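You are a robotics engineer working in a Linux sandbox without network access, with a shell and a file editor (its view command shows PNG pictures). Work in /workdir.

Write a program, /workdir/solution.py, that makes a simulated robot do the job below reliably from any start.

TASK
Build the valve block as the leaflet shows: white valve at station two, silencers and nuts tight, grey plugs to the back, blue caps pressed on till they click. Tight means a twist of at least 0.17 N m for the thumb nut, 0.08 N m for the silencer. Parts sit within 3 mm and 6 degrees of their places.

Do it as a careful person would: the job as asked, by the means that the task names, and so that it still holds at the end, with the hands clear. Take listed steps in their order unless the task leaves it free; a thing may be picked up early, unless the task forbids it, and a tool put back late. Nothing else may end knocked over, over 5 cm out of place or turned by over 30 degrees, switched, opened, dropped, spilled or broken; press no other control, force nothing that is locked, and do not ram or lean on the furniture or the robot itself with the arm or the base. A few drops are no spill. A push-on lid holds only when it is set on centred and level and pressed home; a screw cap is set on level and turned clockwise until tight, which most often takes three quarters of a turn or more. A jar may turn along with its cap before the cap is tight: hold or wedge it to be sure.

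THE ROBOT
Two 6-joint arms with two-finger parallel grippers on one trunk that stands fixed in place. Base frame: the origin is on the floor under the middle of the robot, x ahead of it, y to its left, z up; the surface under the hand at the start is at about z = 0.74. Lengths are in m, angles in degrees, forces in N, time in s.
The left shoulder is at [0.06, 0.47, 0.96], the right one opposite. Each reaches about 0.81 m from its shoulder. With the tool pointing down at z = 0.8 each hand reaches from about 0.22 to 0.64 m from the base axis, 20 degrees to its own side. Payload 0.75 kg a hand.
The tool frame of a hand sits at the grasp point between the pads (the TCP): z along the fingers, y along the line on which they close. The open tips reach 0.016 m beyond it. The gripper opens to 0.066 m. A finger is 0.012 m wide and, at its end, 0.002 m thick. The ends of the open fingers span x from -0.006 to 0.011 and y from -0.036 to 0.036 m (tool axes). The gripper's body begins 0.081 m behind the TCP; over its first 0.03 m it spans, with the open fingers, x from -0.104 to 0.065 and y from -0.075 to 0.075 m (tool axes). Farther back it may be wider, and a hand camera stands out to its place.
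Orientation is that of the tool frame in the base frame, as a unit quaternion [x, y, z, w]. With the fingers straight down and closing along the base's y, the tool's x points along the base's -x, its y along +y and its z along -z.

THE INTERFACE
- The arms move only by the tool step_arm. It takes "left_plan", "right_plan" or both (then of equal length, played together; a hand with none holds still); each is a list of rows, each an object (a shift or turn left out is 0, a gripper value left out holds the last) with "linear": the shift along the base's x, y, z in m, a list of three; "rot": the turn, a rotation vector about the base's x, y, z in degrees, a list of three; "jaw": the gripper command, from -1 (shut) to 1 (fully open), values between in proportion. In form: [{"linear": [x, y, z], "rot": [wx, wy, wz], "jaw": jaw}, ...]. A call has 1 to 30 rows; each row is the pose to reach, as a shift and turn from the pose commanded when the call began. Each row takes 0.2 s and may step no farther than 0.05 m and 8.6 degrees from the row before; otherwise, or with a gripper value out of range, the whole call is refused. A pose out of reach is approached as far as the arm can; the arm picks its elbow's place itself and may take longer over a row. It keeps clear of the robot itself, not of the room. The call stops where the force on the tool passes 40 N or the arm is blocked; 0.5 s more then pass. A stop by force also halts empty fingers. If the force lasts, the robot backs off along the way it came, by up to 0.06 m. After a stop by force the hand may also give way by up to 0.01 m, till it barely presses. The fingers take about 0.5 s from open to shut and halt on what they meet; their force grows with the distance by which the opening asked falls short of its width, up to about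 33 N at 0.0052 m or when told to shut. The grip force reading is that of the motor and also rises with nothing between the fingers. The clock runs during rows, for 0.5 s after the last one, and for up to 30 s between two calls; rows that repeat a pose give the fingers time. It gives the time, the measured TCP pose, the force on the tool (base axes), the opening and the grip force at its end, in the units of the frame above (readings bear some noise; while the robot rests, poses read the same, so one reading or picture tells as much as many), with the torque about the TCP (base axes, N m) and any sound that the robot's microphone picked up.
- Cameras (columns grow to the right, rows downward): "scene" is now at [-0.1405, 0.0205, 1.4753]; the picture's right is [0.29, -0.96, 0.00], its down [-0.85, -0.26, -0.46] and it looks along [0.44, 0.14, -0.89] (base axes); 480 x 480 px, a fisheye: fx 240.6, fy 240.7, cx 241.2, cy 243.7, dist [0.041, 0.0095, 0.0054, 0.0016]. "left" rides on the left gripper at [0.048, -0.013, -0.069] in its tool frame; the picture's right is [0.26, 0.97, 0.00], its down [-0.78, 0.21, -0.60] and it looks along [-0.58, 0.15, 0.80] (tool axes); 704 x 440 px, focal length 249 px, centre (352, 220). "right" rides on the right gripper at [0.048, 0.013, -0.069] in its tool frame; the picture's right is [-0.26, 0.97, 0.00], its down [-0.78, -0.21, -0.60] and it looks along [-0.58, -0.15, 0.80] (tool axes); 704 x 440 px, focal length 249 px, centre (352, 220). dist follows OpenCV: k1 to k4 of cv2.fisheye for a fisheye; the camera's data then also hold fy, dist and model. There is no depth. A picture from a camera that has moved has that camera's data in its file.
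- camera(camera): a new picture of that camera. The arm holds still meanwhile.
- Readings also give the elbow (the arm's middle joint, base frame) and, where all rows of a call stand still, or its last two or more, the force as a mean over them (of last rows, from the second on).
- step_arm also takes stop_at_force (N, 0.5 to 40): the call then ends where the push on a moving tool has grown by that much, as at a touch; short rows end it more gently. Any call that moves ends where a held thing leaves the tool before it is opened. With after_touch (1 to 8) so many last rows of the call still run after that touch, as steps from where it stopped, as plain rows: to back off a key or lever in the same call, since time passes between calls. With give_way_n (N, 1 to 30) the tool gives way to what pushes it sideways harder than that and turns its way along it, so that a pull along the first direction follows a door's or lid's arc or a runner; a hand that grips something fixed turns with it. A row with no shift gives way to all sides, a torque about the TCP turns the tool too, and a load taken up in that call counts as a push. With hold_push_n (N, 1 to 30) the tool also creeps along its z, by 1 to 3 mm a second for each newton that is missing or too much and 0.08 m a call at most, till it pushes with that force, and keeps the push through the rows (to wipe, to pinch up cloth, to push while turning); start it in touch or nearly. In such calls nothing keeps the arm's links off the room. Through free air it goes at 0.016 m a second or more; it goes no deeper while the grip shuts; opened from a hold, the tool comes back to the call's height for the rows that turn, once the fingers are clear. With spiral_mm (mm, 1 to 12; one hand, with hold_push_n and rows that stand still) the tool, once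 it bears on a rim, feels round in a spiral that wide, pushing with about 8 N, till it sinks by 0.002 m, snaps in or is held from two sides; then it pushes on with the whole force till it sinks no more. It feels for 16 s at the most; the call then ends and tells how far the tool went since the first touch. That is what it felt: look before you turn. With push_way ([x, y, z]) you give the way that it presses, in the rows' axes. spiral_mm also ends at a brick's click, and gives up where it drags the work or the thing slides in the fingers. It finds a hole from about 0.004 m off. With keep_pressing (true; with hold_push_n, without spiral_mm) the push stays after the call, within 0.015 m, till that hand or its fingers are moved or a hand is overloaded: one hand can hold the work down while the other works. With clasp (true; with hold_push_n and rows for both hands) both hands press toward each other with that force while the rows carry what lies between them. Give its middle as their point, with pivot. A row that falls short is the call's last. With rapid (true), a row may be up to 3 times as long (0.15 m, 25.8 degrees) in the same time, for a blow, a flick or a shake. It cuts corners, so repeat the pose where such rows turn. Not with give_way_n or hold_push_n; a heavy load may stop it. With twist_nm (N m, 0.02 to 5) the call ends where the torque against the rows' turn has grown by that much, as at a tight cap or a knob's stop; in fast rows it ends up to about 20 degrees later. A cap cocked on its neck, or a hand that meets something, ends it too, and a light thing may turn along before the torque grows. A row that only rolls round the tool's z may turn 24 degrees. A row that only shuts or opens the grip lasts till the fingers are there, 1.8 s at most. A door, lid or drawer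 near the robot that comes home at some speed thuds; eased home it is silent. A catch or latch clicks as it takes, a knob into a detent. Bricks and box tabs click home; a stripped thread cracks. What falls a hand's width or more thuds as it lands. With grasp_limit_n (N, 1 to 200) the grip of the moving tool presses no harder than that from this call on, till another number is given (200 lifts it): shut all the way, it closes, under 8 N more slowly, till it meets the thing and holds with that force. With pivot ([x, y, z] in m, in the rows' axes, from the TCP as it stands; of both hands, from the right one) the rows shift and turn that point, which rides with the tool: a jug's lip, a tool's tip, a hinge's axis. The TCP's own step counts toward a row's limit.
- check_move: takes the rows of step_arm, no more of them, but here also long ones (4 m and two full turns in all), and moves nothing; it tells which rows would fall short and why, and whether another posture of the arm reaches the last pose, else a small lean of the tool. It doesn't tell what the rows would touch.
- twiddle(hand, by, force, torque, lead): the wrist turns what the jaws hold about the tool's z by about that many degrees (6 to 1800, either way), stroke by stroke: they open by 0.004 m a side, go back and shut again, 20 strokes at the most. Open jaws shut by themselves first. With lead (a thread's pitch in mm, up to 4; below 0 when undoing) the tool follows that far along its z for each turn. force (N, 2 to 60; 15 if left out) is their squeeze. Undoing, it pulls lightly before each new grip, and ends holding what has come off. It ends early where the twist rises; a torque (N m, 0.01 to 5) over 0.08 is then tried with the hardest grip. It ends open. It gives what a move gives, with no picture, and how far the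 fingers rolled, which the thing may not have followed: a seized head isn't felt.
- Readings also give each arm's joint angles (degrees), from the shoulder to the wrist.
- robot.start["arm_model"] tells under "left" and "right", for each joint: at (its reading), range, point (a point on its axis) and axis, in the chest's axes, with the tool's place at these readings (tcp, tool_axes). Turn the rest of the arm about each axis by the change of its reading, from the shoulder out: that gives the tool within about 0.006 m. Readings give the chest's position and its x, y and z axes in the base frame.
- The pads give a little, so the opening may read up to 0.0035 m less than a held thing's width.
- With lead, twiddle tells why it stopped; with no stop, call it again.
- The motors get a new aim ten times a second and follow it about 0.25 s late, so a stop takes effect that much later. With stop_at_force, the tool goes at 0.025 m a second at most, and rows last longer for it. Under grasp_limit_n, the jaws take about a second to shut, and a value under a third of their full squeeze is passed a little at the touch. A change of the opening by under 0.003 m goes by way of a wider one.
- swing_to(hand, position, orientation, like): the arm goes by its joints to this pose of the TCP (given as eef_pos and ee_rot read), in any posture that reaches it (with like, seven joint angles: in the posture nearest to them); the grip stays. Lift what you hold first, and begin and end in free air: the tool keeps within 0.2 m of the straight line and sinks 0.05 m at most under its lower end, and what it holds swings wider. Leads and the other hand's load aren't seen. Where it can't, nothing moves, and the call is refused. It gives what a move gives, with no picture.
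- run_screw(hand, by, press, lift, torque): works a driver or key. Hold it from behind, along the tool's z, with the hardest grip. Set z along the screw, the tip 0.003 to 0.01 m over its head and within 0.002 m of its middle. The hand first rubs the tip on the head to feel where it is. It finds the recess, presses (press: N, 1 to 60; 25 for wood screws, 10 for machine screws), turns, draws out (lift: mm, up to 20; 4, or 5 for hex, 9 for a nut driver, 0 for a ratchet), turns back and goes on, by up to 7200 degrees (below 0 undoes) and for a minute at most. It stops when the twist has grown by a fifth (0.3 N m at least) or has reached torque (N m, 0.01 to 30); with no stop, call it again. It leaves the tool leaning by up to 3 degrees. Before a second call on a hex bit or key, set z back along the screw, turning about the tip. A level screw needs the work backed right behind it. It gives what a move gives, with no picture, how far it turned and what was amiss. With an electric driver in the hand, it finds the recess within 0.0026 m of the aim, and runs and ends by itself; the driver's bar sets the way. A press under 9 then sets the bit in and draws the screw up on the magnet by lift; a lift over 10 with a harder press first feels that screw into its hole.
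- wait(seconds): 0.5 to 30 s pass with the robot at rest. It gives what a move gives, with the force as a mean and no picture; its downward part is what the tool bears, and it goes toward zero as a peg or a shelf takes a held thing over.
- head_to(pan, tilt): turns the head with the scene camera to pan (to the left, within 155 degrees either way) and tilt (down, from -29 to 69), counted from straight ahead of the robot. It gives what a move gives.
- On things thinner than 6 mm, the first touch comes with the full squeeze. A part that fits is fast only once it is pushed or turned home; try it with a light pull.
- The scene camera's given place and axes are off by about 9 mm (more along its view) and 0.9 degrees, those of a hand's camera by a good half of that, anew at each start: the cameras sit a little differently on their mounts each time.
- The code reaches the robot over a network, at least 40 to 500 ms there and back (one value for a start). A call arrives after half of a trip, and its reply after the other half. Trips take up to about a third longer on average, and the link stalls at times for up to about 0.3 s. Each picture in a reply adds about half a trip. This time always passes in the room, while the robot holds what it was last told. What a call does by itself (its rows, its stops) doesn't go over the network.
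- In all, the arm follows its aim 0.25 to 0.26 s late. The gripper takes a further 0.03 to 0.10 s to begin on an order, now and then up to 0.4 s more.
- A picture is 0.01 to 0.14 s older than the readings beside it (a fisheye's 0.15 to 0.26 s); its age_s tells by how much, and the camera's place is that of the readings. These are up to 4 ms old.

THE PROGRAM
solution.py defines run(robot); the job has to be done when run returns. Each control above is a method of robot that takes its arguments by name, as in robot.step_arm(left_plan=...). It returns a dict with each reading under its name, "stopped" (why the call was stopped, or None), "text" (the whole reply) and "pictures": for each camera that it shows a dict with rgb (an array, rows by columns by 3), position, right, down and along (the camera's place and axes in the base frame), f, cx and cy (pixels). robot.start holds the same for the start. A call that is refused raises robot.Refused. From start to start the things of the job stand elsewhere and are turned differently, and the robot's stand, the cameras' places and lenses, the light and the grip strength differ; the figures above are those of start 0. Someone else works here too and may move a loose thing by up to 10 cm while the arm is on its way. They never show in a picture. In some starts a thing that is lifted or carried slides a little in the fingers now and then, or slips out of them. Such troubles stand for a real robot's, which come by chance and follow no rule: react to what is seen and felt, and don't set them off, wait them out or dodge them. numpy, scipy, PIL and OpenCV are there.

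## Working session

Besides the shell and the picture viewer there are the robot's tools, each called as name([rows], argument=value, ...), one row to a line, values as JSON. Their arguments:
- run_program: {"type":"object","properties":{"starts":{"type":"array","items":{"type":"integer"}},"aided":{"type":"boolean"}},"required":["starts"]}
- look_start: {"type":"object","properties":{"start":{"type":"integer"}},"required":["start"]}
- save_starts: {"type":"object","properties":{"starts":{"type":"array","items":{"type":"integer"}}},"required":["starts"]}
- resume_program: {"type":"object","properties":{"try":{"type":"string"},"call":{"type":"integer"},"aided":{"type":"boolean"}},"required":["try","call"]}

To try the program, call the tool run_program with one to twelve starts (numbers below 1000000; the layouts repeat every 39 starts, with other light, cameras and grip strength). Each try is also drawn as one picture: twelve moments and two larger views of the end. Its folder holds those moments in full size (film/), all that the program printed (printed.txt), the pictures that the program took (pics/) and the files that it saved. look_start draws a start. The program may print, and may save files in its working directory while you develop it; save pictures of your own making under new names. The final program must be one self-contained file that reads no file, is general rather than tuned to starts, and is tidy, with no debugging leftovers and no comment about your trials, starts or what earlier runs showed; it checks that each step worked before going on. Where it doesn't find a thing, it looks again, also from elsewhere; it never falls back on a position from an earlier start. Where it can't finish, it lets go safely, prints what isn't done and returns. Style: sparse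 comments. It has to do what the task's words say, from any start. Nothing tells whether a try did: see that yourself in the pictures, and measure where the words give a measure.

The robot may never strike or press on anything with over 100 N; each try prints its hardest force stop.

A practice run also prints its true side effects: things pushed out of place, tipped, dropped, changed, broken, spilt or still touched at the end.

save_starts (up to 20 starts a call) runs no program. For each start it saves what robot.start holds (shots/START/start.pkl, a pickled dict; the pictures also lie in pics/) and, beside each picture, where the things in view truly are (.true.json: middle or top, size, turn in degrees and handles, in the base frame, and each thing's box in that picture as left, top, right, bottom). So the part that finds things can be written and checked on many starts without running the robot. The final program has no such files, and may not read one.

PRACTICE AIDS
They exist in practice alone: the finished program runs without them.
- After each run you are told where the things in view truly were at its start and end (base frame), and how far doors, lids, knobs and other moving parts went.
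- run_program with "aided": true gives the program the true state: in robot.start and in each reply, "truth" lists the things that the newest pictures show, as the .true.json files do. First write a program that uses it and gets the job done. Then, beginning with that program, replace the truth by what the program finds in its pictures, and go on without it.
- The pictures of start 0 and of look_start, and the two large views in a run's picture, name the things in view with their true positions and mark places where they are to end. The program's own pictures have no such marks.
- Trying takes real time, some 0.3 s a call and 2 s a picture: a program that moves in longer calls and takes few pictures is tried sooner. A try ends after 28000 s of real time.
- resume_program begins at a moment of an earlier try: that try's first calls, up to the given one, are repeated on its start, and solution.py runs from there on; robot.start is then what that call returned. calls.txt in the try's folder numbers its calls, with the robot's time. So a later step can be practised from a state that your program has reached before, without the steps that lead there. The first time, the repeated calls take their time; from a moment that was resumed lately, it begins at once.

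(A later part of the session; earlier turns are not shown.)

```bash
cd /workdir/runs/003_start0; ls . pics | tr '\n' ' '; cut -c1-420 printed.txt | grep -v "^left_\|^right_\|^chest"| head -50; head -c 900 calls.txt
```

```text
.: calls.txt film film.png pics printed.txt solution.py  pics: 000_left.json 000_left.png 000_right.json 000_right.png 000_scene.json 000_scene.png 003_right.json 003_right.png 005_right.json 005_right.png 008_right.json 008_right.png 010_right.json 010_right.png 012_right.json 012_right.png 014_right.json 014_right.png 017_right.json 017_right.png 020_right.json 020_right.png 023_right.json 023_right.png 025_right.json 025_right.png 028_right.json 028_right.png 030_right.json 030_right.png 034_left.json 034_left.png 036_left.json 036_left.png /workdir/runs/003_start0 2
left [0.35 0.4  1.  ] err [ 2.4  0.7 -2.6] [ 0.23  1.03 -0.23] None [9.6, -2.5, 2.6] [] 1.2 0.81
clock: 1.2
left joints allow a turn about the tool's z of: [180.0, -160.0]
head pan, tilt: [17.2, 62.5]
['stopped', 'text', 'clock', 'left_eef_pos', 'left_ee_rot', 'left_contact_force', 'left_ft_torque', 'left_gripper_width', 'left_grasp_force', 'left_joint angles', 'left_elbow', 'right_eef_pos', 'right_ee_rot', 'right_contact_force', 'right_ft_torque', 'right_gripper_width', 'right_grasp_force', 'right_joint angles', 'right_elbow', "left joints allow a turn about the tool's z of", 'chest position', 'chest axes', 'head
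right [ 0.5  -0.03  1.  ] err [-3.3 -1.   7.2] [0.7  0.08 0.88] None [-0.1, 1.9, 4.4] [] 3.3 1.25
0.9378190040588379 ['stopped', 'text', 'taken', 'truth', 'pictures'] taken
[{'name': 'valve manifold', 'centre': [0.514, 0.014, 0.785], 'size': [0.316, 0.1, 0.091], 'yaw': -101.0, 'tilt': 0, 'foot_top_z': [0.74, 0.831]}, {'name': 'seal plate', 'centre': [0.583, -0.327, 0.757], 'size': [0.152, 0.056, 0.004], 'yaw': -113.0, 'tilt': 0, 'foot_top_z': [0.755, 0.759]}, {'name': 'clamp bar', 'centre': [0.519, -0.3, 0.76], 'size': [0.216, 0.016, 0.01], 'yaw': -113.0, 'tilt': 0, 'foot_top_z': [0.755
right [0.66 0.08 0.99] err [-107.5  -69.7    9.1] [ 0.62 -6.95  1.5 ] None [-9.3, -12.3, -1.9] [] 4.8 0.81
right [0.62 0.08 0.92] err [-104.9  -74.3  -16.3] [-1.29 -5.41  0.71] None [11.9, 17.8, -3.6] [] 6.3 1.07
right [ 0.66 -0.02  0.99] err [-102.   -69.8  -15.2] [-1.18 -5.05  0.75] None [10.7, 11.0, -0.1] [] 8.1 0.92
right [ 0.62 -0.02  0.92] err [-104.3  -76.3  -10.8] [-1.3  -4.9   0.45] None [8.9, 10.2, -3.7] [] 9.6 0.89
right [ 0.66 -0.12  0.99] err [-105.4  -68.3   -5.3] [-0.77 -5.05  0.67] None [8.7, 8.8, -1.1] [] 11.3 0.87
right [ 0.62 -0.12  0.92] err [-101.6  -74.8    2.7] [-0.28 -5.41  0.38] None [6.2, 6.3, -1.8] [] 12.9 1.19
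right [ 0.5  -0.03  1.  ] err [-101.7  -73.3   13.2] [ 0.57 -7.   -0.11] None [-8.8, -9.7, -3.9] [] 15.0 1.18
right [0.5   0.014 0.9  ] err [-105.6  -74.    12.7] [-0.75 -6.61  0.2 ] None [-7.2, -10.7, -0.6] [] 16.4 0.98
right [ 0.5  -0.09  0.86] err [-108.2  -69.4    1.5] [-2.01 -5.34 -0.03] None [9.0, 9.8, -1.8] [] 17.9 1.22
right [ 0.57 -0.32  0.83] err [-112.5  -69.8    9. ] [-2.2  -5.63  0.13] None [3.8, 0.4, -0.6] [] 20.3 1.31
[{'name': 'valve manifold', 'centre': [0.514, 0.014, 0.785], 'size': [0.316, 0.1, 0.091], 'yaw': -101.0, 'tilt': 0, 'foot_top_z': [0.74, 0.831]}, {'name': 'seal plate', 'centre': [0.583, -0.327, 0.757], 'size': [0.152, 0.056, 0.004], 'yaw': -113.0, 'tilt': 0, 'foot_top_z': [0.755, 0.759]}, {'name': 'clamp bar', 'centre': [0.519, -0.3, 0.76], 'size': [0.216, 0.016, 0.01], 'yaw': -113.0, 'tilt': 0, 'foot_top_z': [0.755
right [ 0.36 -0.26  0.83] err [-105.   -72.7   12.1] [ 0.57 -5.96 -0.34] None [7.3, 4.7, -2.3] [] 22.5 1.2
[{'name': 'valve manifold', 'centre': [0.514, 0.014, 0.785], 'size': [0.316, 0.1, 0.091], 'yaw': -101.0, 'tilt': 0, 'foot_top_z': [0.74, 0.831]}, {'name': 'seal plate', 'centre': [0.583, -0.327, 0.757], 'size': [0.152, 0.056, 0.004], 'yaw': -113.0, 'tilt': 0, 'foot_top_z': [0.755, 0.759]}, {'name': 'clamp bar', 'centre': [0.519, -0.3, 0.76], 'size': [0.216, 0.016, 0.01], 'yaw': -113.0, 'tilt': 0, 'foot_top_z': [0.755
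right [ 0.33 -0.07  0.79] err [-105.2  -78.3   15.1] [ 0.8  -6.65 -0.  ] None [-2.9, -6.5, 0.9] [] 24.4 0.94
right [ 0.35 -0.5   1.  ] err [-108.   -69.3   12.9] [ 1.38 -6.65  0.23] None [-5.3, 3.7, -5.8] [] 27.8 1.62
left [0.35 0.14 0.84] err [-5.2  9.7  1.3] [ 0.57  0.23 -0.  ] None [-6.7, 7.9, 1.3] [] 30.1 2.12
left [0.52 0.34 0.84] err [-8.1 -1.6  1.6] [ 0.11 -0.   -0.11] None [-12.1, 4.2, -0.2] [] 32.4 1.09
left [0.3 0.6 1. ] err [ 0.8 -3.2 -6.7] [-1.15  1.15 -0.23] None [0.2, 0.4, -6.3] [] 35.3 1.37
clock: 36.6
head pan, tilt: [0.0, 50.1]
1 1.2 s step_arm
2 3.3 s step_arm
3 3.5 s camera
4 4.8 s step_arm
5 5.0 s camera
6 6.3 s step_arm
7 6.5 s camera
8 8.1 s step_arm
9 8.3 s camera
10 9.6 s step_arm
11 9.8 s camera
12 11.3 s step_arm
13 11.5 s camera
14 12.9 s step_arm
15 13.0 s camera
16 15.0 s step_arm
17 16.4 s step_arm
18 16.6 s camera
19 17.9 s step_arm
20 18.1 s camera
21 20.3 s step_arm
22 20.5 s camera
23 22.5 s step_arm
24 22.7 s camera
25 24.4 s step_arm
26 24.6 s camera
27 27.8 s step_arm
28 30.1 s step_arm
29 30.2 s camera
30 32.4 s step_arm
31 32.5 s camera
32 35.3 s step_arm
33 36.6 s head_to
```

```bash
mkdir -p /workdir/dev; cd /workdir; cat > dev/mont.py <<'E'
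import sys,cv2,numpy as np
# usage: mont.py cols scale [rot] files[:x0,y0,x1,y1]
a=sys.argv[1:]; cols=int(a[0]); sc=float(a[1]); a=a[2:]
rot=a[0]=='rot'
if rot:a=a[1:]
ims=[]
for f in a:
    crop=None
    if ':' in f: f,c=f.split(':'); crop=[int(x) for x in c.split(',')]
    im=cv2.imread(f)
    if crop: im=im[crop[1]:crop[3],crop[0]:crop[2]]
    if rot: im=im[::-1,::-1]
    im=cv2.resize(im,None,fx=sc,fy=sc,interpolation=cv2.INTER_CUBIC if sc>1 else cv2.INTER_AREA)
    cv2.putText(im,f.split('/')[-1][:-4],(2,12),0,.45,(0,255,255),1)
    ims.append(im)
H=max(i.shape[0] for i in ims);W=max(i.shape[1] for i in ims)
rows=-(-len(ims)//cols); out=np.zeros((rows*H,cols*W,3),np.uint8)
for k,i in enumerate(ims): out[k//cols*H:k//cols*H+i.shape[0],k%cols*W:k%cols*W+i.shape[1]]=i
cv2.imwrite('/tmp/a.png',out)
E
cd runs/003_start0/pics; python3 ../../../dev/mont.py 2 1 rot 003_right.png 005_right.png 008_right.png 010_right.png
```

```text
(no output)
```

View /tmp/a.png

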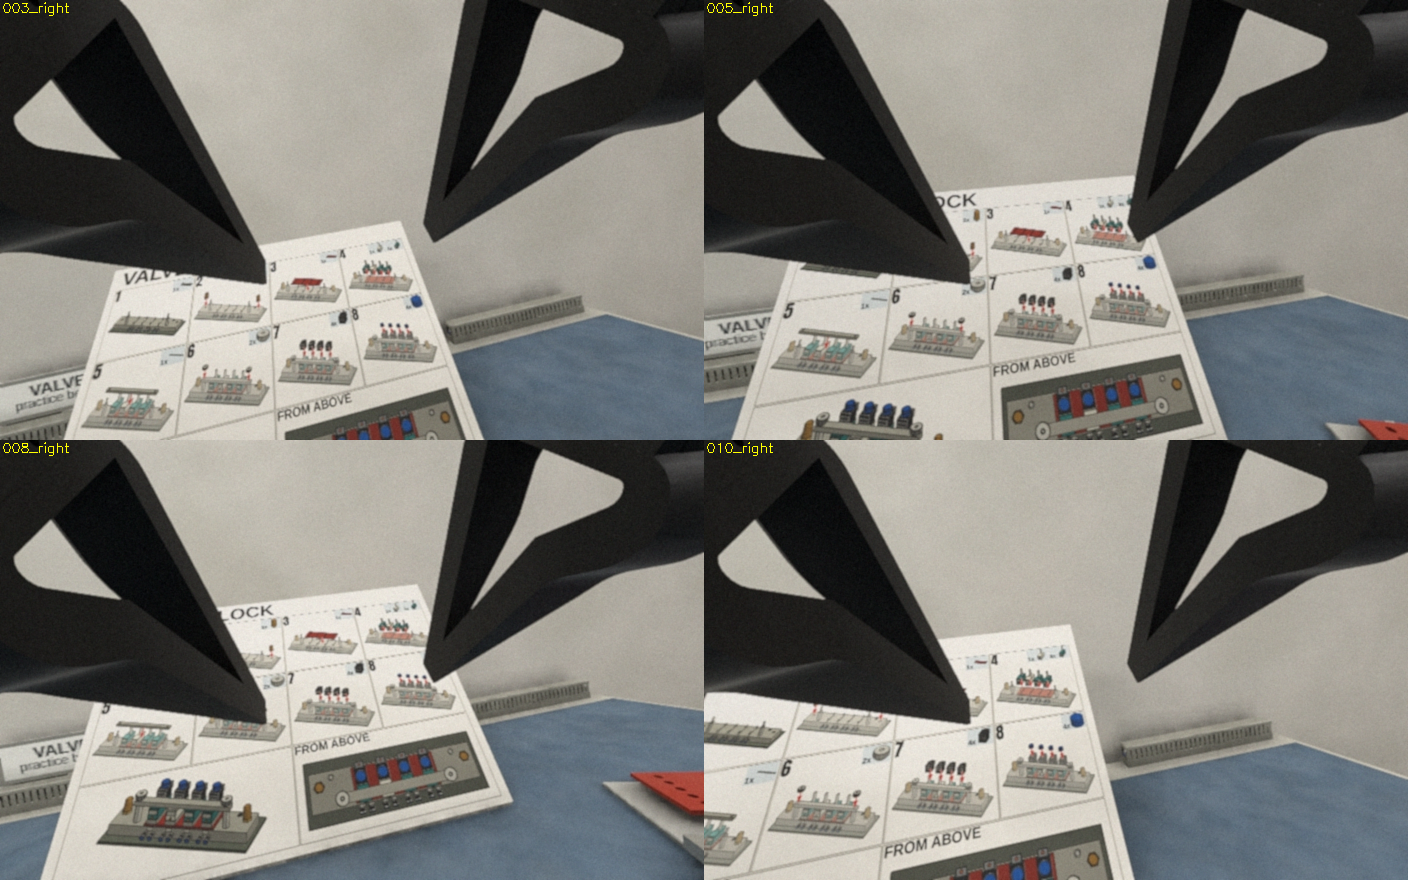

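```bash
cd /workdir/runs/003_start0/pics; python3 ../../../dev/mont.py 2 1 rot 020_right.png 023_right.png 025_right.png 028_right.png 034_left.png 036_left.png
```

```text
(no output)
```

View /tmp/a.png

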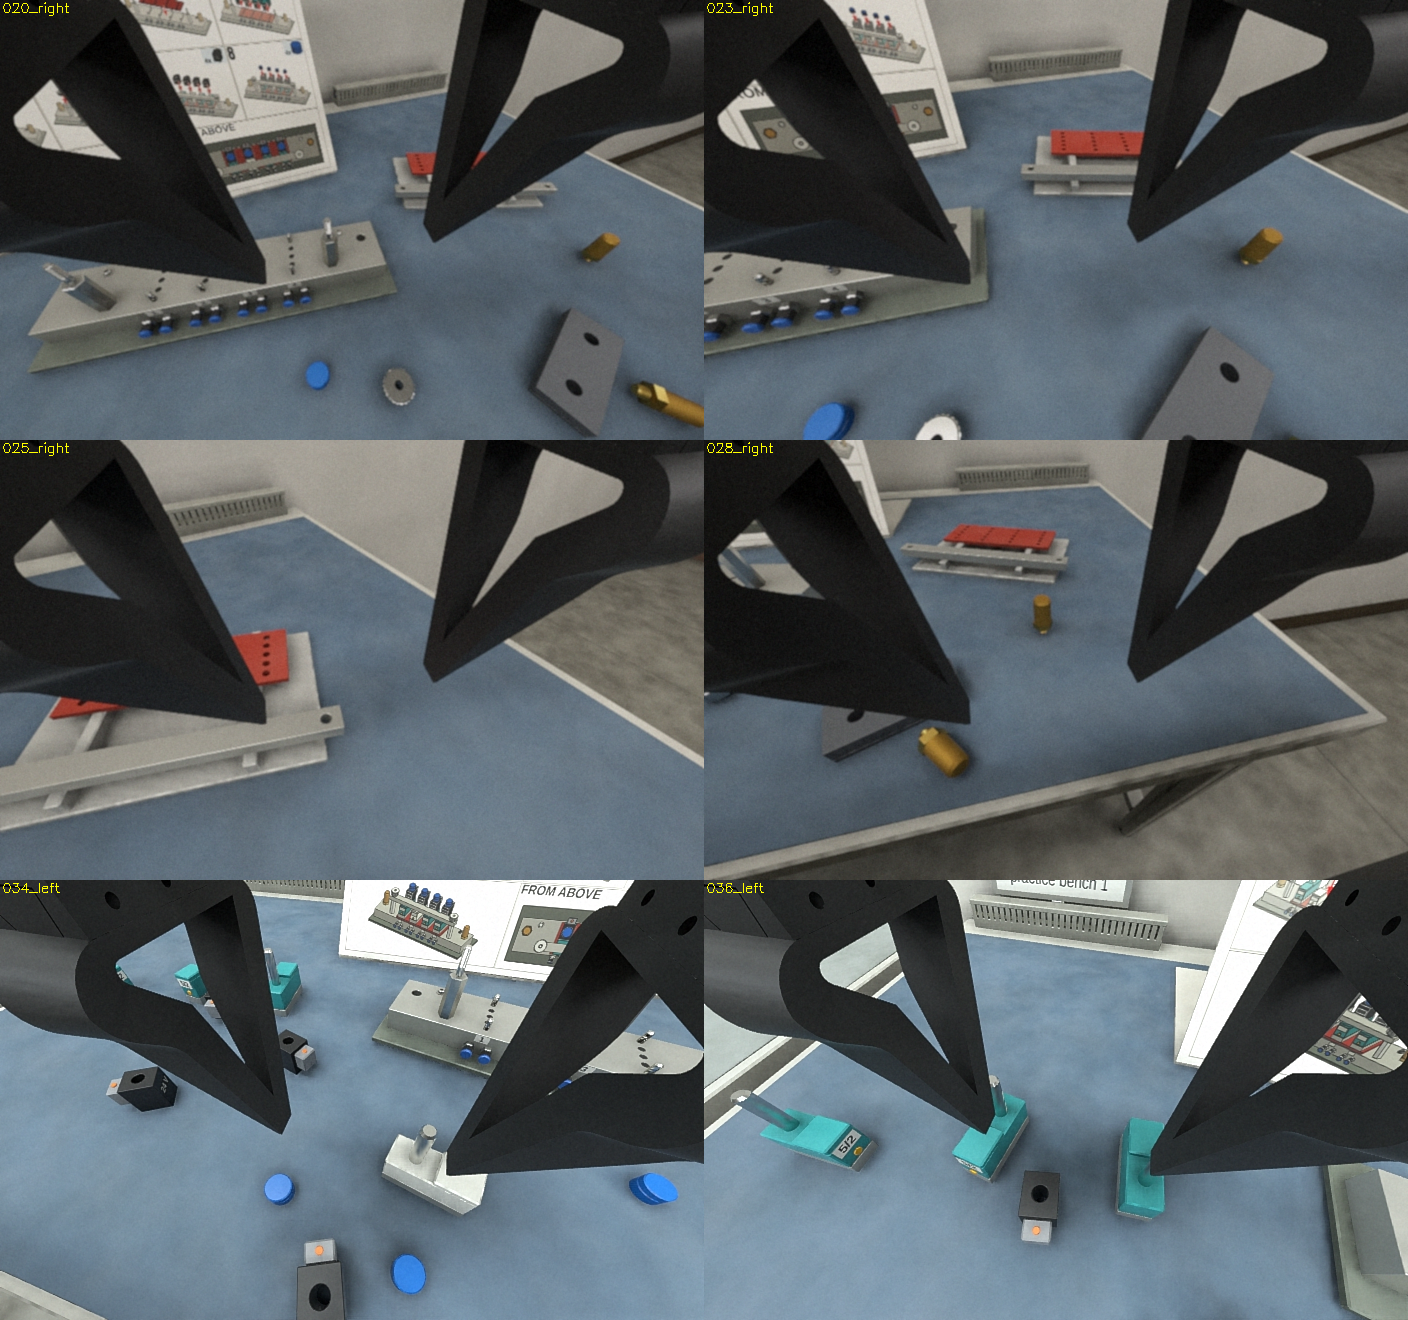

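```bash
cd /workdir; cat > dev/kin0.py <<'E'
import numpy as np, pickle, time, os
from scipy.spatial.transform import Rotation as Rot
DOWN=np.diag([-1.,1,-1])
def rx(a): return Rot.from_euler('x',a,degrees=True).as_matrix()
def ry(a): return Rot.from_euler('y',a,degrees=True).as_matrix()
def rz(a): return Rot.from_euler('z',a,degrees=True).as_matrix()
def R_(yaw=0,pitch=0,roll=0): return rz(yaw)@ry(-pitch)@rx(roll)@DOWN
L1,L2,L3,OFF=np.hypot(.3,.05955),.3,.1998,np.degrees(np.arctan2(.05955,.3))
SH={'left':np.array([.06,.47,.96]),'right':np.array([.06,-.47,.96])}
SG={'left':np.array([-1,1,1,-1,1,-1]),'right':np.ones(6)}
def fk(h,q):
    q=np.array(q)*SG[h]
    A=rz(q[0]); e=SH[h]+A@ry(q[1]+OFF)@[0,0,L1]
    B=A@ry(q[1]+q[2]); w=e+B@[0,0,L2]
    R=B@rz(q[3])@ry(q[4])@rz(q[5])
    return w+R@[0,0,L3],R
def ik(h,p,R):
    w=np.array(p)-R[:,2]*L3-SH[h]; d=np.linalg.norm(w)
    if d>L1+L2: return None
    q0=np.degrees(np.arctan2(w[1],w[0]))
    b=np.degrees(np.arccos((d*d-L1*L1-L2*L2)/(2*L1*L2)))
    a=np.degrees(np.arctan2(np.hypot(w[0],w[1]),w[2])-np.arccos((d*d+L1*L1-L2*L2)/(2*d*L1)))
    M=(rz(q0)@ry(a+b)).T@R
    e=np.degrees([np.arctan2(M[1,2],M[0,2]),np.arccos(M[2,2]),np.arctan2(M[2,1],-M[2,0])])
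    return np.array([q0,a-OFF,b+OFF,*e])*SG[h]
def q6(r,h): return np.array(r[h+'_joint angles'])[[0,1,3,4,5,6]]
class Bot:
    def __init__(s,robot):
        s.robot=robot; s.r=robot.start; s.log=[]
        s.cmd={h:[np.array(robot.start[h+'_eef_pos']),Rot.from_quat(robot.start[h+'_ee_rot']).as_matrix()] for h in('left','right')}
    def call(s,name,tag='',**k):
        r=getattr(s.robot,name)(**k)
        if 'clock' in r: s.r=r
        s.log.append(dict(name=name,k=k,tag=tag,r={a:b for a,b in r.items() if a!='pictures'},last={a:b for a,b in s.r.items() if a!='pictures'},pics={c:{a:b for a,b in p.items() if a!='rgb'} for c,p in r['pictures'].items()}))
        return r
    def save(s): pickle.dump(s.log,open('log.pkl','wb'))
    def go(s,h,p,R,jaw=None,hold=0,step=.04,tag='',pr=True,**k):
        p=np.array(p,float)
        if np.linalg.norm(p-R[:,2]*L3-SH[h])>.6: print('OUT OF REACH',p); return None
        d=p-s.cmd[h][0]; w=Rot.from_matrix(R@s.cmd[h][1].T).as_rotvec(degrees=True)
        n=int(max(1,np.ceil(np.linalg.norm(d)/step),np.ceil(np.linalg.norm(w)/8)))
        rows=[dict(linear=list(d*min(i,n)/n),rot=list(w*min(i,n)/n)) for i in range(1,n+1+hold)]
        if jaw is not None:
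            for r in rows: r['jaw']=jaw
        r=s.call('step_arm',tag,**{h+'_plan':rows},**k)
        s.cmd[h]=[p,R]; s.log[-1]['cmd']=(h,p,R)
        extra=[l for l in r['text'].split('\n') if not l.startswith(('left_','right_','chest','head','clock','left joints','right joints'))]
        if pr or extra: print(h,np.round(p,4),'err',np.round(1000*(np.array(r[h+'_eef_pos'])-p),1),r['stopped'],r[h+'_contact_force'],extra)
        return r
    def cam(s,h,tag=''): return s.call('camera',tag,camera=h)
E
cat > /tmp/t.py <<'E'
import sys; sys.path.insert(0,'dev')
from kin0 import *
for i in (0,1,2):
  s=pickle.load(open(f'shots/{i}/start.pkl','rb'))
  print(s['chest position'],[(s['pictures'][c]['f'],s['pictures'][c]['cx']) for c in ('left','right')])
  for h in('left','right'):
    m=s['arm_model'][h]; q=np.array(m['at'])[[0,1,3,4,5,6]]
    p,R=fk(h,q); print(np.round((p-s[h+'_eef_pos'])*1000,2),np.round(Rot.from_matrix(R@Rot.from_quat(s[h+'_ee_rot']).as_matrix().T).as_rotvec(degrees=True),2),np.round(ik(h,p,R)-q,3))
    c=s['pictures'][h]; C=np.array([c['right'],c['down'],c['along']]).T
    print(np.round(R.T@(c['position']-p),4),np.round((R.T@C).T,4).tolist())
E
python3 /tmp/t.py
cat dev/kin0.py - > solution.py <<'E'
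def run(robot):
    b=Bot(robot)
    h='left'
    b.go('right',[.35,-.4,1.0],R_(0))
    # reach probe
    for d in (.59,.598,.602,.604,.605):
        w=SH[h]+np.array([.75,-.6614,0])*d; p=w-[0,0,L3]
        r=robot.check_move(left_plan=[dict(linear=list(p-b.cmd[h][0]),rot=list(Rot.from_matrix(DOWN@b.cmd[h][1].T).as_rotvec(degrees=True)))]); print(d,r['text'][:300])
    P=np.array([.46,.2,.9])
    b.go(h,P,R_(0))
    for k in range(3): r=b.call('wait',seconds=1); print(r['left_eef_pos'],r['left_contact_force'])
    for ax in range(3):
        for v in [2,4,6,8,10,12,14,16,14,12,10,8,6,4,2,0,-2,-4,0]:
            p=P.copy(); p[ax]+=v/1000; b.go(h,p,R_(0),tag='fr',pr=False)
    rng=np.random.default_rng(0)
    for k in range(30):
        b.go(h,[.42,.28,.92]+rng.uniform(-1,1,3)*[.08,.1,.03],R_(*(rng.uniform(-1,1,3)*[30,15,10])),tag='rnd',pr=False,hold=3)
    for j in (1,.5,0,-.3,-.6,-1):
        b.go(h,[.42,.28,.92],R_(0,50),jaw=j,hold=2); b.cam(h,'jaw')
    b.go(h,[.62,.12,.97],R_(-10,42),jaw=1,hold=2); b.cam(h)
    b.go(h,[.64,.12,.90],R_(-10,38),jaw=1,hold=2); b.cam(h)
    b.go(h,[.62,.10,.88],R_(-20,30),jaw=1,hold=2); b.cam(h)
    b.save()
E
```

```text
[0.0001, -0.0, 0.9599] [(249.0, 352.0), (249.0, 352.0)]
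[ 0.02 -0.    0.09] [ 0.01  0.07 -0.1 ] [ 0. -0. -0.  0.  0.  0.]
[ 0.0478 -0.0128 -0.0694] [[0.2571, 0.9664, 0.0001], [-0.7745, 0.2061, -0.598], [-0.5779, 0.1538, 0.8015]]
[-0.09  0.09 -0.03] [ 0.04  0.14 -0.01] [-0.  0.  0. -0. -0.  0.]
[ 0.0477  0.0127 -0.0696] [[-0.2565, 0.9666, -0.0008], [-0.7747, -0.2061, -0.5978], [-0.578, -0.1526, 0.8017]]
[0.0, 0.0001, 0.96] [(249.0, 352.0), (249.0, 352.0)]
[-0.08 -0.1  -0.11] [ 0.07  0.07 -0.07] [ 0.  0. -0. -0.  0.  0.]
[ 0.0485 -0.0129 -0.0689] [[0.2563, 0.9666, 0.0013], [-0.7745, 0.2062, -0.5979], [-0.5782, 0.1522, 0.8015]]
[-0.05 -0.2   0.06] [0.1  0.04 0.08] [ 0.  0.  0. -0.  0. -0.]
[ 0.0478  0.0128 -0.0697] [[-0.2567, 0.9665, -0.0], [-0.7746, -0.2058, -0.5982], [-0.5781, -0.1534, 0.8014]]
[-0.0001, -0.0, 0.9601] [(249.0, 352.0), (249.0, 352.0)]
[-0.07  0.19 -0.12] [-0.05  0.03 -0.09] [ 0. -0.  0.  0. -0.  0.]
[ 0.0479 -0.0131 -0.0693] [[0.2571, 0.9663, 0.001], [-0.7748, 0.2068, -0.5973], [-0.5774, 0.1528, 0.802]]
[-0.   -0.04 -0.27] [0.01 0.08 0.06] [-0.  0. -0. -0.  0. -0.]
[ 0.0479  0.0128 -0.0695] [[-0.2565, 0.9666, 0.0005], [-0.7752, -0.2054, -0.5975], [-0.5773, -0.1537, 0.802]]
```

run_program(starts=[0], aided=true)

```text
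start 0: the program ran to its end; ended at 141 s after 115 calls; force stops 0; side effects: none; picture: runs/004_start0/film.png
truly, at the start (base frame, m): valve manifold middle [0.514, 0.014, 0.785], turned -101.0 degrees; seal plate middle [0.583, -0.327, 0.757], turned -113.0 degrees; clamp bar middle [0.519, -0.3, 0.76], turned -113.0 degrees; solenoid valve middle [0.537, 0.294, 0.772], turned 94.0 degrees; valve coil middle [0.495, 0.35, 0.754], turned 102.0 degrees; solenoid valve middle [0.364, 0.109, 0.772], turned -13.0 degrees; valve coil middle [0.444, 0.239, 0.754], turned 161.0 degrees; solenoid valve middle [0.534, 0.395, 0.772], turned -98.0 degrees; valve coil middle [0.371, 0.345, 0.754], turned 30.0 degrees; solenoid valve middle [0.497, 0.512, 0.772], turned 0.0 degrees; valve coil middle [0.291, 0.157, 0.754], turned -68.0 degrees; coil cap middle [0.33, 0.202, 0.746], turned -66.0 degrees; coil cap middle [0.308, 0.113, 0.746], turned 161.0 degrees; coil cap middle [0.281, -0.006, 0.746], turned -160.0 degrees; coil cap middle [0.398, -0.036, 0.746], turned -162.0 degrees; thumb nut middle [0.309, -0.08, 0.747], turned -165.0 degrees
truly, at the end (base frame, m): valve manifold middle [0.514, 0.014, 0.785], turned -101.0 degrees; seal plate middle [0.583, -0.327, 0.757], turned -113.0 degrees; clamp bar middle [0.519, -0.3, 0.76], turned -113.0 degrees; solenoid valve middle [0.537, 0.294, 0.772], turned 94.0 degrees; valve coil middle [0.495, 0.35, 0.754], turned 102.0 degrees; solenoid valve middle [0.364, 0.109, 0.772], turned -13.0 degrees; valve coil middle [0.444, 0.239, 0.754], turned 161.0 degrees; solenoid valve middle [0.534, 0.395, 0.772], turned -98.0 degrees; valve coil middle [0.371, 0.345, 0.754], turned 30.0 degrees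; solenoid valve middle [0.497, 0.512, 0.772], turned 0.0 degrees; valve coil middle [0.291, 0.157, 0.754], turned -68.0 degrees; coil cap middle [0.398, -0.036, 0.746], turned -162.0 degrees; thumb nut middle [0.309, -0.08, 0.747], turned -165.0 degrees; silencer middle [0.277, -0.268, 0.748], turned 130.0 degrees; thumb nut middle [0.366, -0.09, 0.747], turned 173.0 degrees; silencer middle [0.386, -0.353, 0.759], turned 155.0 degrees
right [ 0.35 -0.4   1.  ] err [-1.3  5.6  2.8] None [9.0, 2.5, 3.2] []
0.59 every row is in reach
0.598 every row is in reach
0.602 every row is in reach
0.604 every row is in reach
0.605 every row is in reach
left [0.46 0.2  0.9 ] err [-4.5  3.1 -1.9] None [-9.6, 6.2, -0.5] []
[0.4569, 0.2015, 0.8973] [-7.2, 5.4, 1.1]
[0.4572, 0.2013, 0.8974] [-6.5, 4.9, 1.8]
[0.4574, 0.201, 0.8974] [-5.8, 5.0, 2.1]
left [0.42 0.28 0.92] err [ 0.   1.4 -7.3] None [7.1, -6.4, -3.3] []
left [0.42 0.28 0.92] err [-0.5  1.2 -7. ] None [6.3, -7.2, -3.4] []
left [0.42 0.28 0.92] err [-1.2  0.4 -7. ] None [6.2, -4.2, -3.5] []
left [0.42 0.28 0.92] err [-1.4  0.6 -7. ] None [3.6, -4.8, -4.3] []
left [0.42 0.28 0.92] err [-2.6  1.2 -8.1] None [2.7, -3.0, -4.5] []
left [0.42 0.28 0.92] err [-2.1  0.8 -7.3] None [2.6, -4.4, -2.9] []
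left [0.62 0.12 0.97] err [-4.1  0.2 -5.2] None [-15.9, 11.2, -2.5] []
left [0.64 0.12 0.9 ] err [-5.1  3.1 -5.6] None [-14.5, 10.7, 0.4] []
left [0.62 0.1  0.88] err [-2.3  2.4 -4.3] None [-9.9, 8.1, 0.2] []
```

```bash
cd /workdir; cat > /tmp/t.py <<'E'
import sys; sys.path.insert(0,'dev')
from kin0 import *
np.set_printoptions(linewidth=200,suppress=True,precision=2)
L=pickle.load(open('runs/004_start0/log.pkl','rb'))
def jac(h,q):
    p,R=fk(h,q); J=np.zeros((6,6))
    for i in range(6):
        d=np.zeros(6); d[i]=1e-3; p2,R2=fk(h,q+d)
        J[:3,i]=(p2-p)/np.radians(1e-3); J[3:,i]=Rot.from_matrix(R2@R.T).as_rotvec()/np.radians(1e-3)
    return J
D=[];T=[]
for k,e in enumerate(L):
    if e['tag'] in('fr','rnd'):
        h,p,R=e['cmd']; r=e['r']; qc=ik(h,p,R); q=ik(h,r[h+'_eef_pos'],Rot.from_quat(r[h+'_ee_rot']).as_matrix())
        tau=jac(h,q).T@np.r_[r[h+'_contact_force'],r[h+'_ft_torque']]
        D.append(q-qc);T.append(tau)
        if e['tag']=='fr' and (k<24 or k>42) or e['tag']=='rnd' and k%4==0: print((p-[.46,.2,.9])*1000,(np.array(r[h+'_eef_pos'])-[.46,.2,.9])*1000,q-qc,tau)
D=np.array(D);T=np.array(T)
for i in range(6):
    c=np.polyfit(np.radians(D[:,i]),T[:,i],1); print(i,c,np.std(np.polyval(c,np.radians(D[:,i]))-T[:,i]),D[:,i].min(),D[:,i].max())
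E
python3 /tmp/t.py; cd runs/004_start0/pics; ls *.png | tail -9 | tr '\n' ' '; python3 ../../../dev/mont.py 2 1 rot $(ls *.png | tail -4)
```

```text
[2. 0. 0.] [-2.2  0.9 -2.4] [ 0.25 -0.36  1.09 -0.16 -0.35  0.54] [-0.31  1.69  4.47 -0.06  2.59  0.02]
[4. 0. 0.] [-0.9  0.6 -2. ] [ 0.34 -0.63  1.48 -0.2  -0.72  0.64] [-0.23  1.2   4.12 -0.05  2.41  0.03]
[6. 0. 0.] [ 0.9  0.4 -1.5] [ 0.37 -0.68  1.46 -0.2  -0.65  0.67] [0.1  1.64 4.51 0.07 2.51 0.01]
[8. 0. 0.] [ 2.7  0.2 -0.9] [ 0.4  -0.74  1.44 -0.2  -0.57  0.69] [0.08 1.44 4.36 0.11 2.53 0.03]
[10.  0.  0.] [ 5.1 -0.1 -0.5] [ 0.41 -0.67  1.25 -0.2  -0.45  0.58] [-0.04  1.7   4.61  0.06  2.66  0.03]
[12.  0.  0.] [ 7.8 -0.3 -1.6] [ 0.38 -0.47  1.13 -0.2  -0.53  0.55] [0.33 1.14 4.05 0.17 2.46 0.03]
[14.  0.  0.] [10.1  0.1 -1.2] [ 0.32 -0.5   1.1  -0.2  -0.47  0.49] [-0.08  1.32  4.25  0.06  2.56  0.05]
[16.  0.  0.] [11.4  0.4 -1. ] [ 0.33 -0.66  1.34 -0.2  -0.55  0.5 ] [-0.31  1.29  4.1  -0.06  2.46  0.04]
[14.  0.  0.] [11.6  0.5 -1. ] [ 0.18 -0.31  0.73 -0.2  -0.29  0.35] [ 0.52 -1.35 -1.92  0.21 -0.75  0.02]
[12.  0.  0.] [10.6  1.3 -2.6] [-0.01  0.    0.51 -0.07 -0.2   0.12] [-0.32 -1.05 -2.02 -0.13 -0.97 -0.  ]
[10.  0.  0.] [ 7.8  1.6 -5.7] [ 0.05  0.36  0.52 -0.17 -0.09  0.22] [-0.68 -1.65 -3.19 -0.26 -1.57 -0.01]
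[8. 0. 0.] [ 6.8  2.  -7.5] [-0.08  0.67  0.37 -0.1  -0.14  0.07] [ 0.06 -1.5  -3.46  0.05 -1.83  0.02]
[6. 0. 0.] [  3.9   2.3 -10.5] [-0.01  1.01  0.39 -0.2  -0.03  0.28] [ 0.15 -1.02 -3.64  0.08 -2.18 -0.01]
[4. 0. 0.] [  2.    3.2 -12.9] [-0.12  1.27  0.44 -0.17 -0.09  0.16] [-0.04 -0.68 -3.63 -0.02 -2.29 -0.04]
[2. 0. 0.] [  0.3   2.6 -14.4] [-0.11  1.55  0.27 -0.09 -0.11  0.15] [-0.37 -0.77 -3.79 -0.13 -2.4  -0.01]
[0. 0. 0.] [ -1.4   3.1 -16.8] [-0.19  1.88  0.2  -0.06 -0.11  0.06] [-0.78 -0.61 -4.28 -0.29 -2.82 -0.02]
[-2.  0.  0.] [ -2.2   2.9 -16.7] [-0.19  2.07 -0.13 -0.22  0.    0.12] [-0.56 -0.45 -4.11 -0.23 -2.81 -0.01]
[-4.  0.  0.] [ -4.5   2.7 -16.2] [-0.15  2.01 -0.12 -0.21  0.05  0.15] [-0.36 -0.33 -3.86 -0.14 -2.61 -0.02]
[0. 0. 0.] [ -4.6   2.5 -16. ] [ 0.14  1.37  0.92 -0.21 -0.35  0.45] [-0.18  1.78  1.52 -0.04  0.29 -0.01]
[0. 0. 2.] [-1.6  0.6 -1.4] [ 0.14  0.09  0.53 -0.23 -0.33  0.44] [ 0.21 -0.04  0.12  0.07 -0.06 -0.02]
[0. 0. 4.] [-2.4  0.9 -1.8] [ 0.15  0.25  0.75 -0.19 -0.45  0.44] [0.23 0.32 1.04 0.11 0.46 0.01]
[0. 0. 6.] [-3.   1.3 -1.2] [ 0.1   0.32  0.91 -0.06 -0.5   0.34] [0.3  0.48 0.77 0.1  0.18 0.  ]
[0. 0. 8.] [-3.8  2.1 -1.2] [ 0.1   0.44  1.11 -0.12 -0.5   0.36] [0.15 1.43 2.21 0.1  0.83 0.04]
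[ 0.  0. 10.] [-3.4  1.9  0.6] [ 0.09  0.53  1.   -0.12 -0.48  0.35] [-0.3   2.51  3.58 -0.11  1.4   0.02]
[ 0.  0. 12.] [-4.4  2.1  1.2] [ 0.16  0.64  1.09 -0.18 -0.36  0.44] [ 0.33  1.99  2.9   0.12  1.12 -0.03]
[ 0.  0. 14.] [-4.3  2.5  2. ] [ 0.13  0.78  1.09 -0.22 -0.35  0.42] [-0.18  2.21  2.89 -0.05  0.99 -0.02]
[ 0.  0. 16.] [-4.7  2.5  3. ] [ 0.17  0.88  1.13 -0.25 -0.32  0.47] [-0.27  2.35  2.62 -0.08  0.74  0.02]
[ 0.  0. 14.] [-4.6  2.5  3.3] [ 0.15  0.66  1.05 -0.22 -0.17  0.44] [ 0.04  1.46  1.67 -0.01  0.65 -0.02]
[ 0.  0. 12.] [-4.2  2.2  3.5] [ 0.18  0.56  0.76 -0.28  0.11  0.49] [-0.3   1.45  2.25 -0.09  1.29  0.05]
[ 0.  0. 10.] [-3.3  1.7  3.6] [ 0.11  0.49  0.47 -0.15  0.25  0.39] [ 0.17  0.49  1.43  0.05  1.1  -0.05]
[0. 0. 8.] [-1.8  0.9  3.8] [ 0.08  0.3   0.34 -0.13 -0.    0.35] [ 0.35 -1.03 -1.84  0.12 -0.73  0.01]
[0. 0. 6.] [-1.4  0.6  3.2] [ 0.07  0.2   0.22 -0.1   0.06  0.33] [-0.07 -1.69 -2.75  0.01 -1.14  0.02]
[0. 0. 4.] [-1.3  0.6  2. ] [ 0.09  0.11  0.22 -0.16  0.06  0.37] [-0.31 -1.52 -2.8  -0.11 -1.28  0.03]
[0. 0. 2.] [-1.6  0.6  1. ] [ 0.11 -0.    0.2  -0.16  0.18  0.39] [ 0.18 -1.29 -2.1   0.08 -0.79  0.04]
[0. 0. 0.] [-1.1  0.5  0.3] [ 0.08 -0.1   0.11 -0.13  0.22  0.35] [ 0.62 -1.84 -2.58  0.26 -0.97  0.03]
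[ 0.  0. -2.] [-0.7  0.4 -0.5] [ 0.11 -0.23  0.08 -0.27  0.18  0.43] [ 0.09 -1.67 -2.07  0.05 -0.63  0.03]
[ 0.  0. -4.] [-0.9  0.6 -1.6] [ 0.07 -0.38  0.16 -0.17  0.19  0.35] [-0.06 -2.1  -2.35 -0.03 -0.64  0.02]
[0. 0. 0.] [-1.4  0.9 -2.4] [ 0.11 -0.14  0.72 -0.27 -0.55  0.43] [-0.02  0.18  0.41 -0.01  0.02 -0.03]
[ 17.18 -13.28  33.78] [13.8 -8.9 31.4] [-0.31 -0.91  1.93  0.31 -1.07 -0.4 ] [-0.42  0.81  2.98 -0.01  1.85  0.01]
[-42.27 157.9   46.04] [-40.4 158.6  37.1] [-0.35  1.25  0.19  0.37 -0.84 -0.56] [ 0.16 -0.15 -3.18  0.1  -2.3  -0.02]
[-55.27  19.7   -4.55] [-56.7  22.8  -3.4] [-0.28 -0.83  1.09  0.11 -0.61 -0.14] [0.07 0.57 2.74 0.1  1.51 0.02]
[-53.66 126.9   32.67] [-52.4 126.6  24.3] [ 0.13  1.29 -0.11 -0.29 -0.43  0.04] [ 0.11  0.43 -2.31  0.13 -2.12 -0.01]
[-113.52  126.4    26.86] [-115.5  129.1   24.8] [-0.57  0.2   0.21  0.37  0.55 -0.16] [-0.79  0.02 -3.1  -0.14 -1.88 -0.03]
[ 9.55 92.1   7.31] [ 9.3 96.1 -6.2] [-0.65  1.62  0.17  0.51 -0.28 -1.3 ] [ 0.15 -0.09 -3.52 -0.03 -2.15  0.01]
[31.01  5.36 41.89] [26.6  5.2 41.6] [ 0.21 -0.84  1.51  0.17 -0.63  0.18] [0.37 1.55 4.54 0.02 3.02 0.04]
0 [14.48  0.  ] 0.3119160646612401 -0.6485501221954735 0.5672498779888002
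1 [-13.93   0.48] 1.1786298060454334 -1.0735390436761794 2.0696966098691476
2 [309.89  -3.66] 1.695851555048164 -0.2315815207009706 1.9292656399612582
3 [1.61 0.01] 0.1481769110063397 -0.664792559682196 0.8693904336974061
4 [-152.51   -0.8 ] 1.660340446248969 -1.1052191486080147 0.5457679150143164
5 [0.6 0. ] 0.030281832408893653 -1.2980360281929677 0.694925634238821
120_left.png 122_left.png 125_left.png 127_left.png 129_left.png 131_left.png 134_left.png 136_left.png 138_left.png 
```

View /tmp/a.png

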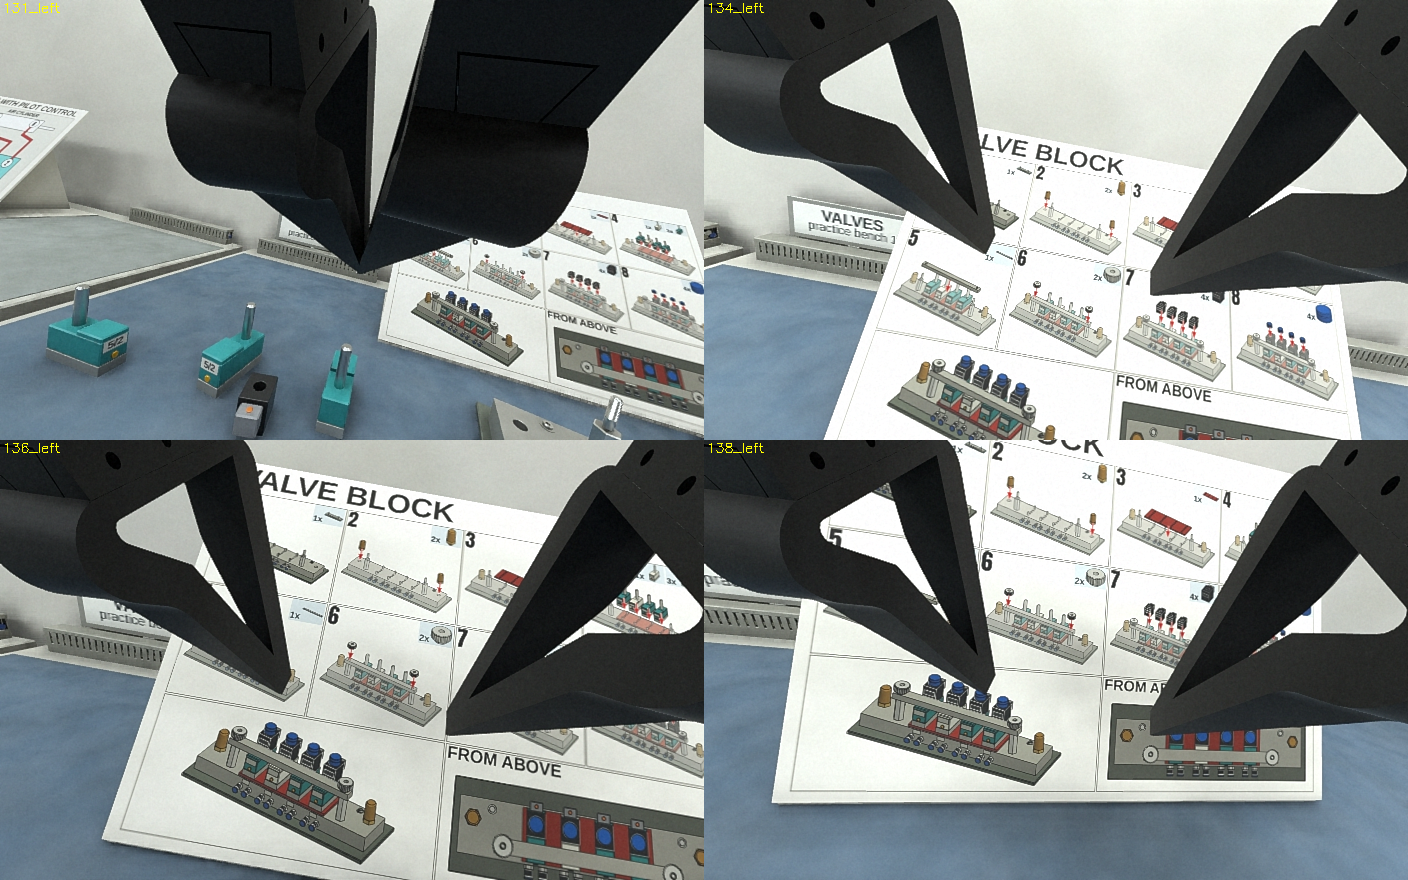

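```bash
cd /workdir/runs/004_start0/pics; python3 ../../../dev/mont.py 1 2.6 rot 136_left.png:0,0,540,170  138_left.png:60,80,600,220
```

```text
(no output)
```

View /tmp/a.png

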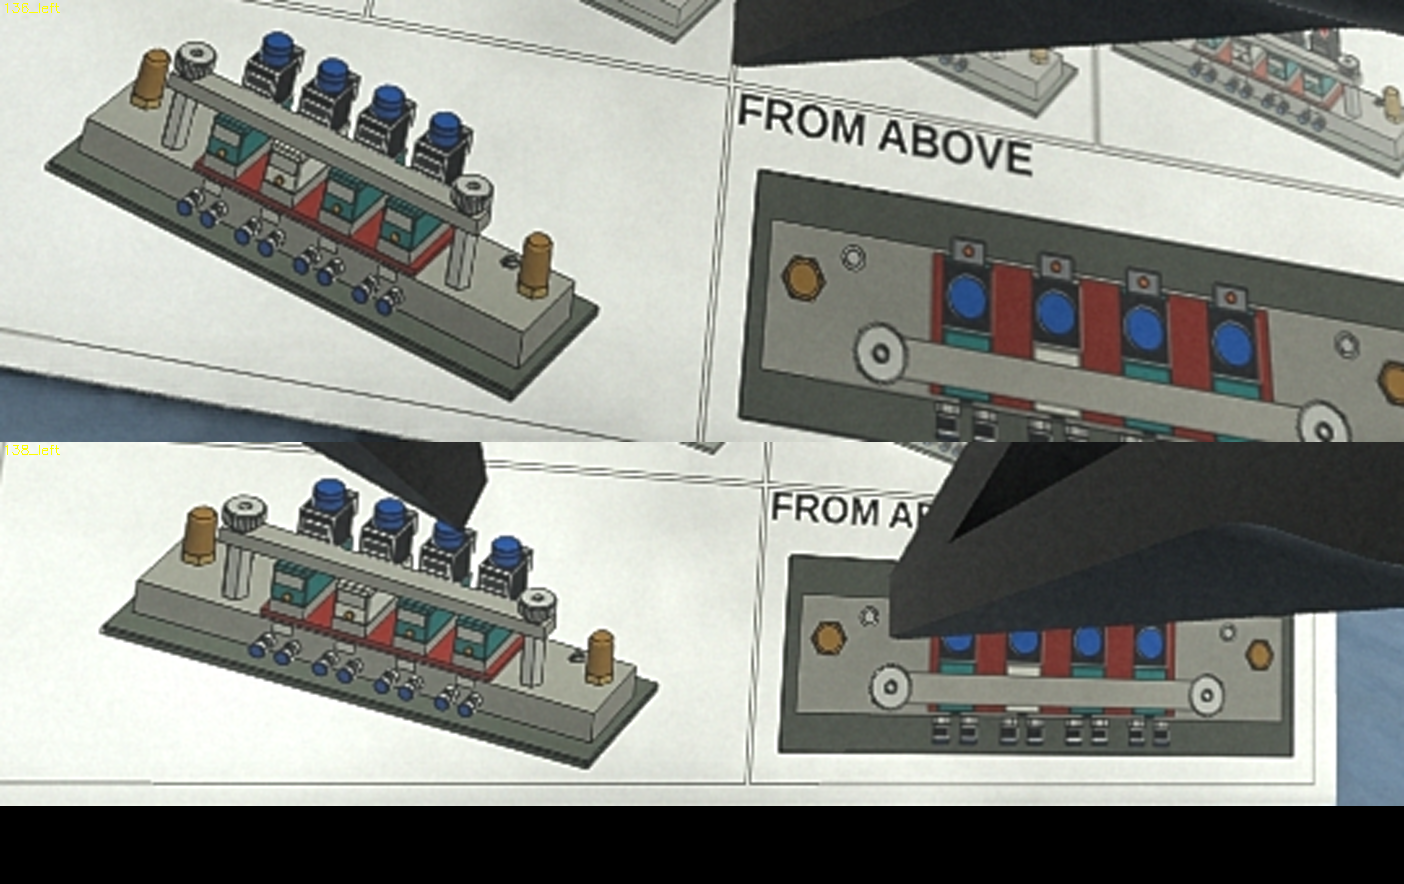

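```bash
cd /workdir; cat > /tmp/t.py <<'E'
import pickle,cv2,numpy as np
for i in range(39):
    s=pickle.load(open(f'shots/{i}/start.pkl','rb')); o=[]
    for h in('left','right'):
        im=s['pictures'][h]['rgb']; g=im.mean(2).astype(np.float32)
        m=np.hypot(*np.gradient(g)); rng=cv2.dilate(g,np.ones((9,9)))-cv2.erode(g,np.ones((9,9)))
        mx=cv2.dilate(m,np.ones((9,9)))
        k=rng>90
        o+=[np.median(mx[k]/rng[k]),np.median(np.abs(g-cv2.GaussianBlur(g,(0,0),1.5)))*1.5,(im.max(2)>250).mean()]
    print(i,np.round(o,2),end=' | ' if i%2==0 else '\n')
E
python3 /tmp/t.py
```

```text
0 [0.59 2.06 0.06 0.38 2.28 0.  ] | 1 [0.37 1.24 0.   0.56 1.2  0.  ]
2 [0.51 2.33 0.   0.56 1.57 0.07] | 3 [0.48 2.16 0.   0.42 1.43 0.  ]
4 [0.51 1.02 0.   0.55 1.47 0.  ] | 5 [0.55 0.94 0.   0.53 1.58 0.  ]
6 [0.52 1.87 0.   0.46 1.32 0.  ] | 7 [0.5  2.2  0.   0.5  2.21 0.03]
8 [0.53 0.95 0.   0.54 2.61 0.  ] | 9 [0.51 2.33 0.01 0.48 1.04 0.  ]
10 [0.52 1.57 0.   0.45 2.5  0.  ] | 11 [0.5  1.27 0.   0.51 0.98 0.  ]
12 [0.52 1.14 0.01 0.43 2.27 0.  ] | 13 [0.57 2.02 0.   0.45 2.59 0.  ]
14 [0.47 1.24 0.01 0.43 2.39 0.  ] | 15 [0.53 2.23 0.   0.42 1.5  0.  ]
16 [0.55 0.91 0.   0.45 2.35 0.01] | 17 [0.53 2.02 0.01 0.55 1.95 0.05]
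18 [0.46 0.99 0.   0.57 2.12 0.05] | 19 [0.48 1.6  0.   0.54 1.   0.  ]
20 [0.46 1.46 0.   0.51 1.03 0.  ] | 21 [0.56 1.44 0.03 0.56 1.91 0.09]
22 [0.47 1.44 0.   0.54 1.85 0.  ] | 23 [0.52 2.53 0.01 0.52 2.07 0.03]
24 [0.56 2.51 0.   0.51 2.03 0.  ] | 25 [0.58 1.29 0.   0.56 1.65 0.05]
26 [0.4  1.81 0.   0.53 0.89 0.  ] | 27 [0.46 1.7  0.01 0.39 1.47 0.  ]
28 [0.36 0.92 0.   0.51 0.85 0.  ] | 29 [0.39 1.66 0.05 0.48 2.11 0.04]
30 [0.5  1.16 0.03 0.52 0.86 0.02] | 31 [0.56 1.4  0.   0.51 1.08 0.  ]
32 [0.46 1.27 0.   0.53 1.89 0.  ] | 33 [0.52 1.11 0.   0.54 1.64 0.01]
34 [0.53 2.06 0.   0.55 2.31 0.04] | 35 [0.39 1.59 0.   0.57 1.17 0.  ]
36 [0.52 2.19 0.03 0.46 2.27 0.  ] | 37 [0.44 1.17 0.   0.51 1.12 0.01]
38 [0.54 2.21 0.   0.4  1.19 0.04] | 
```

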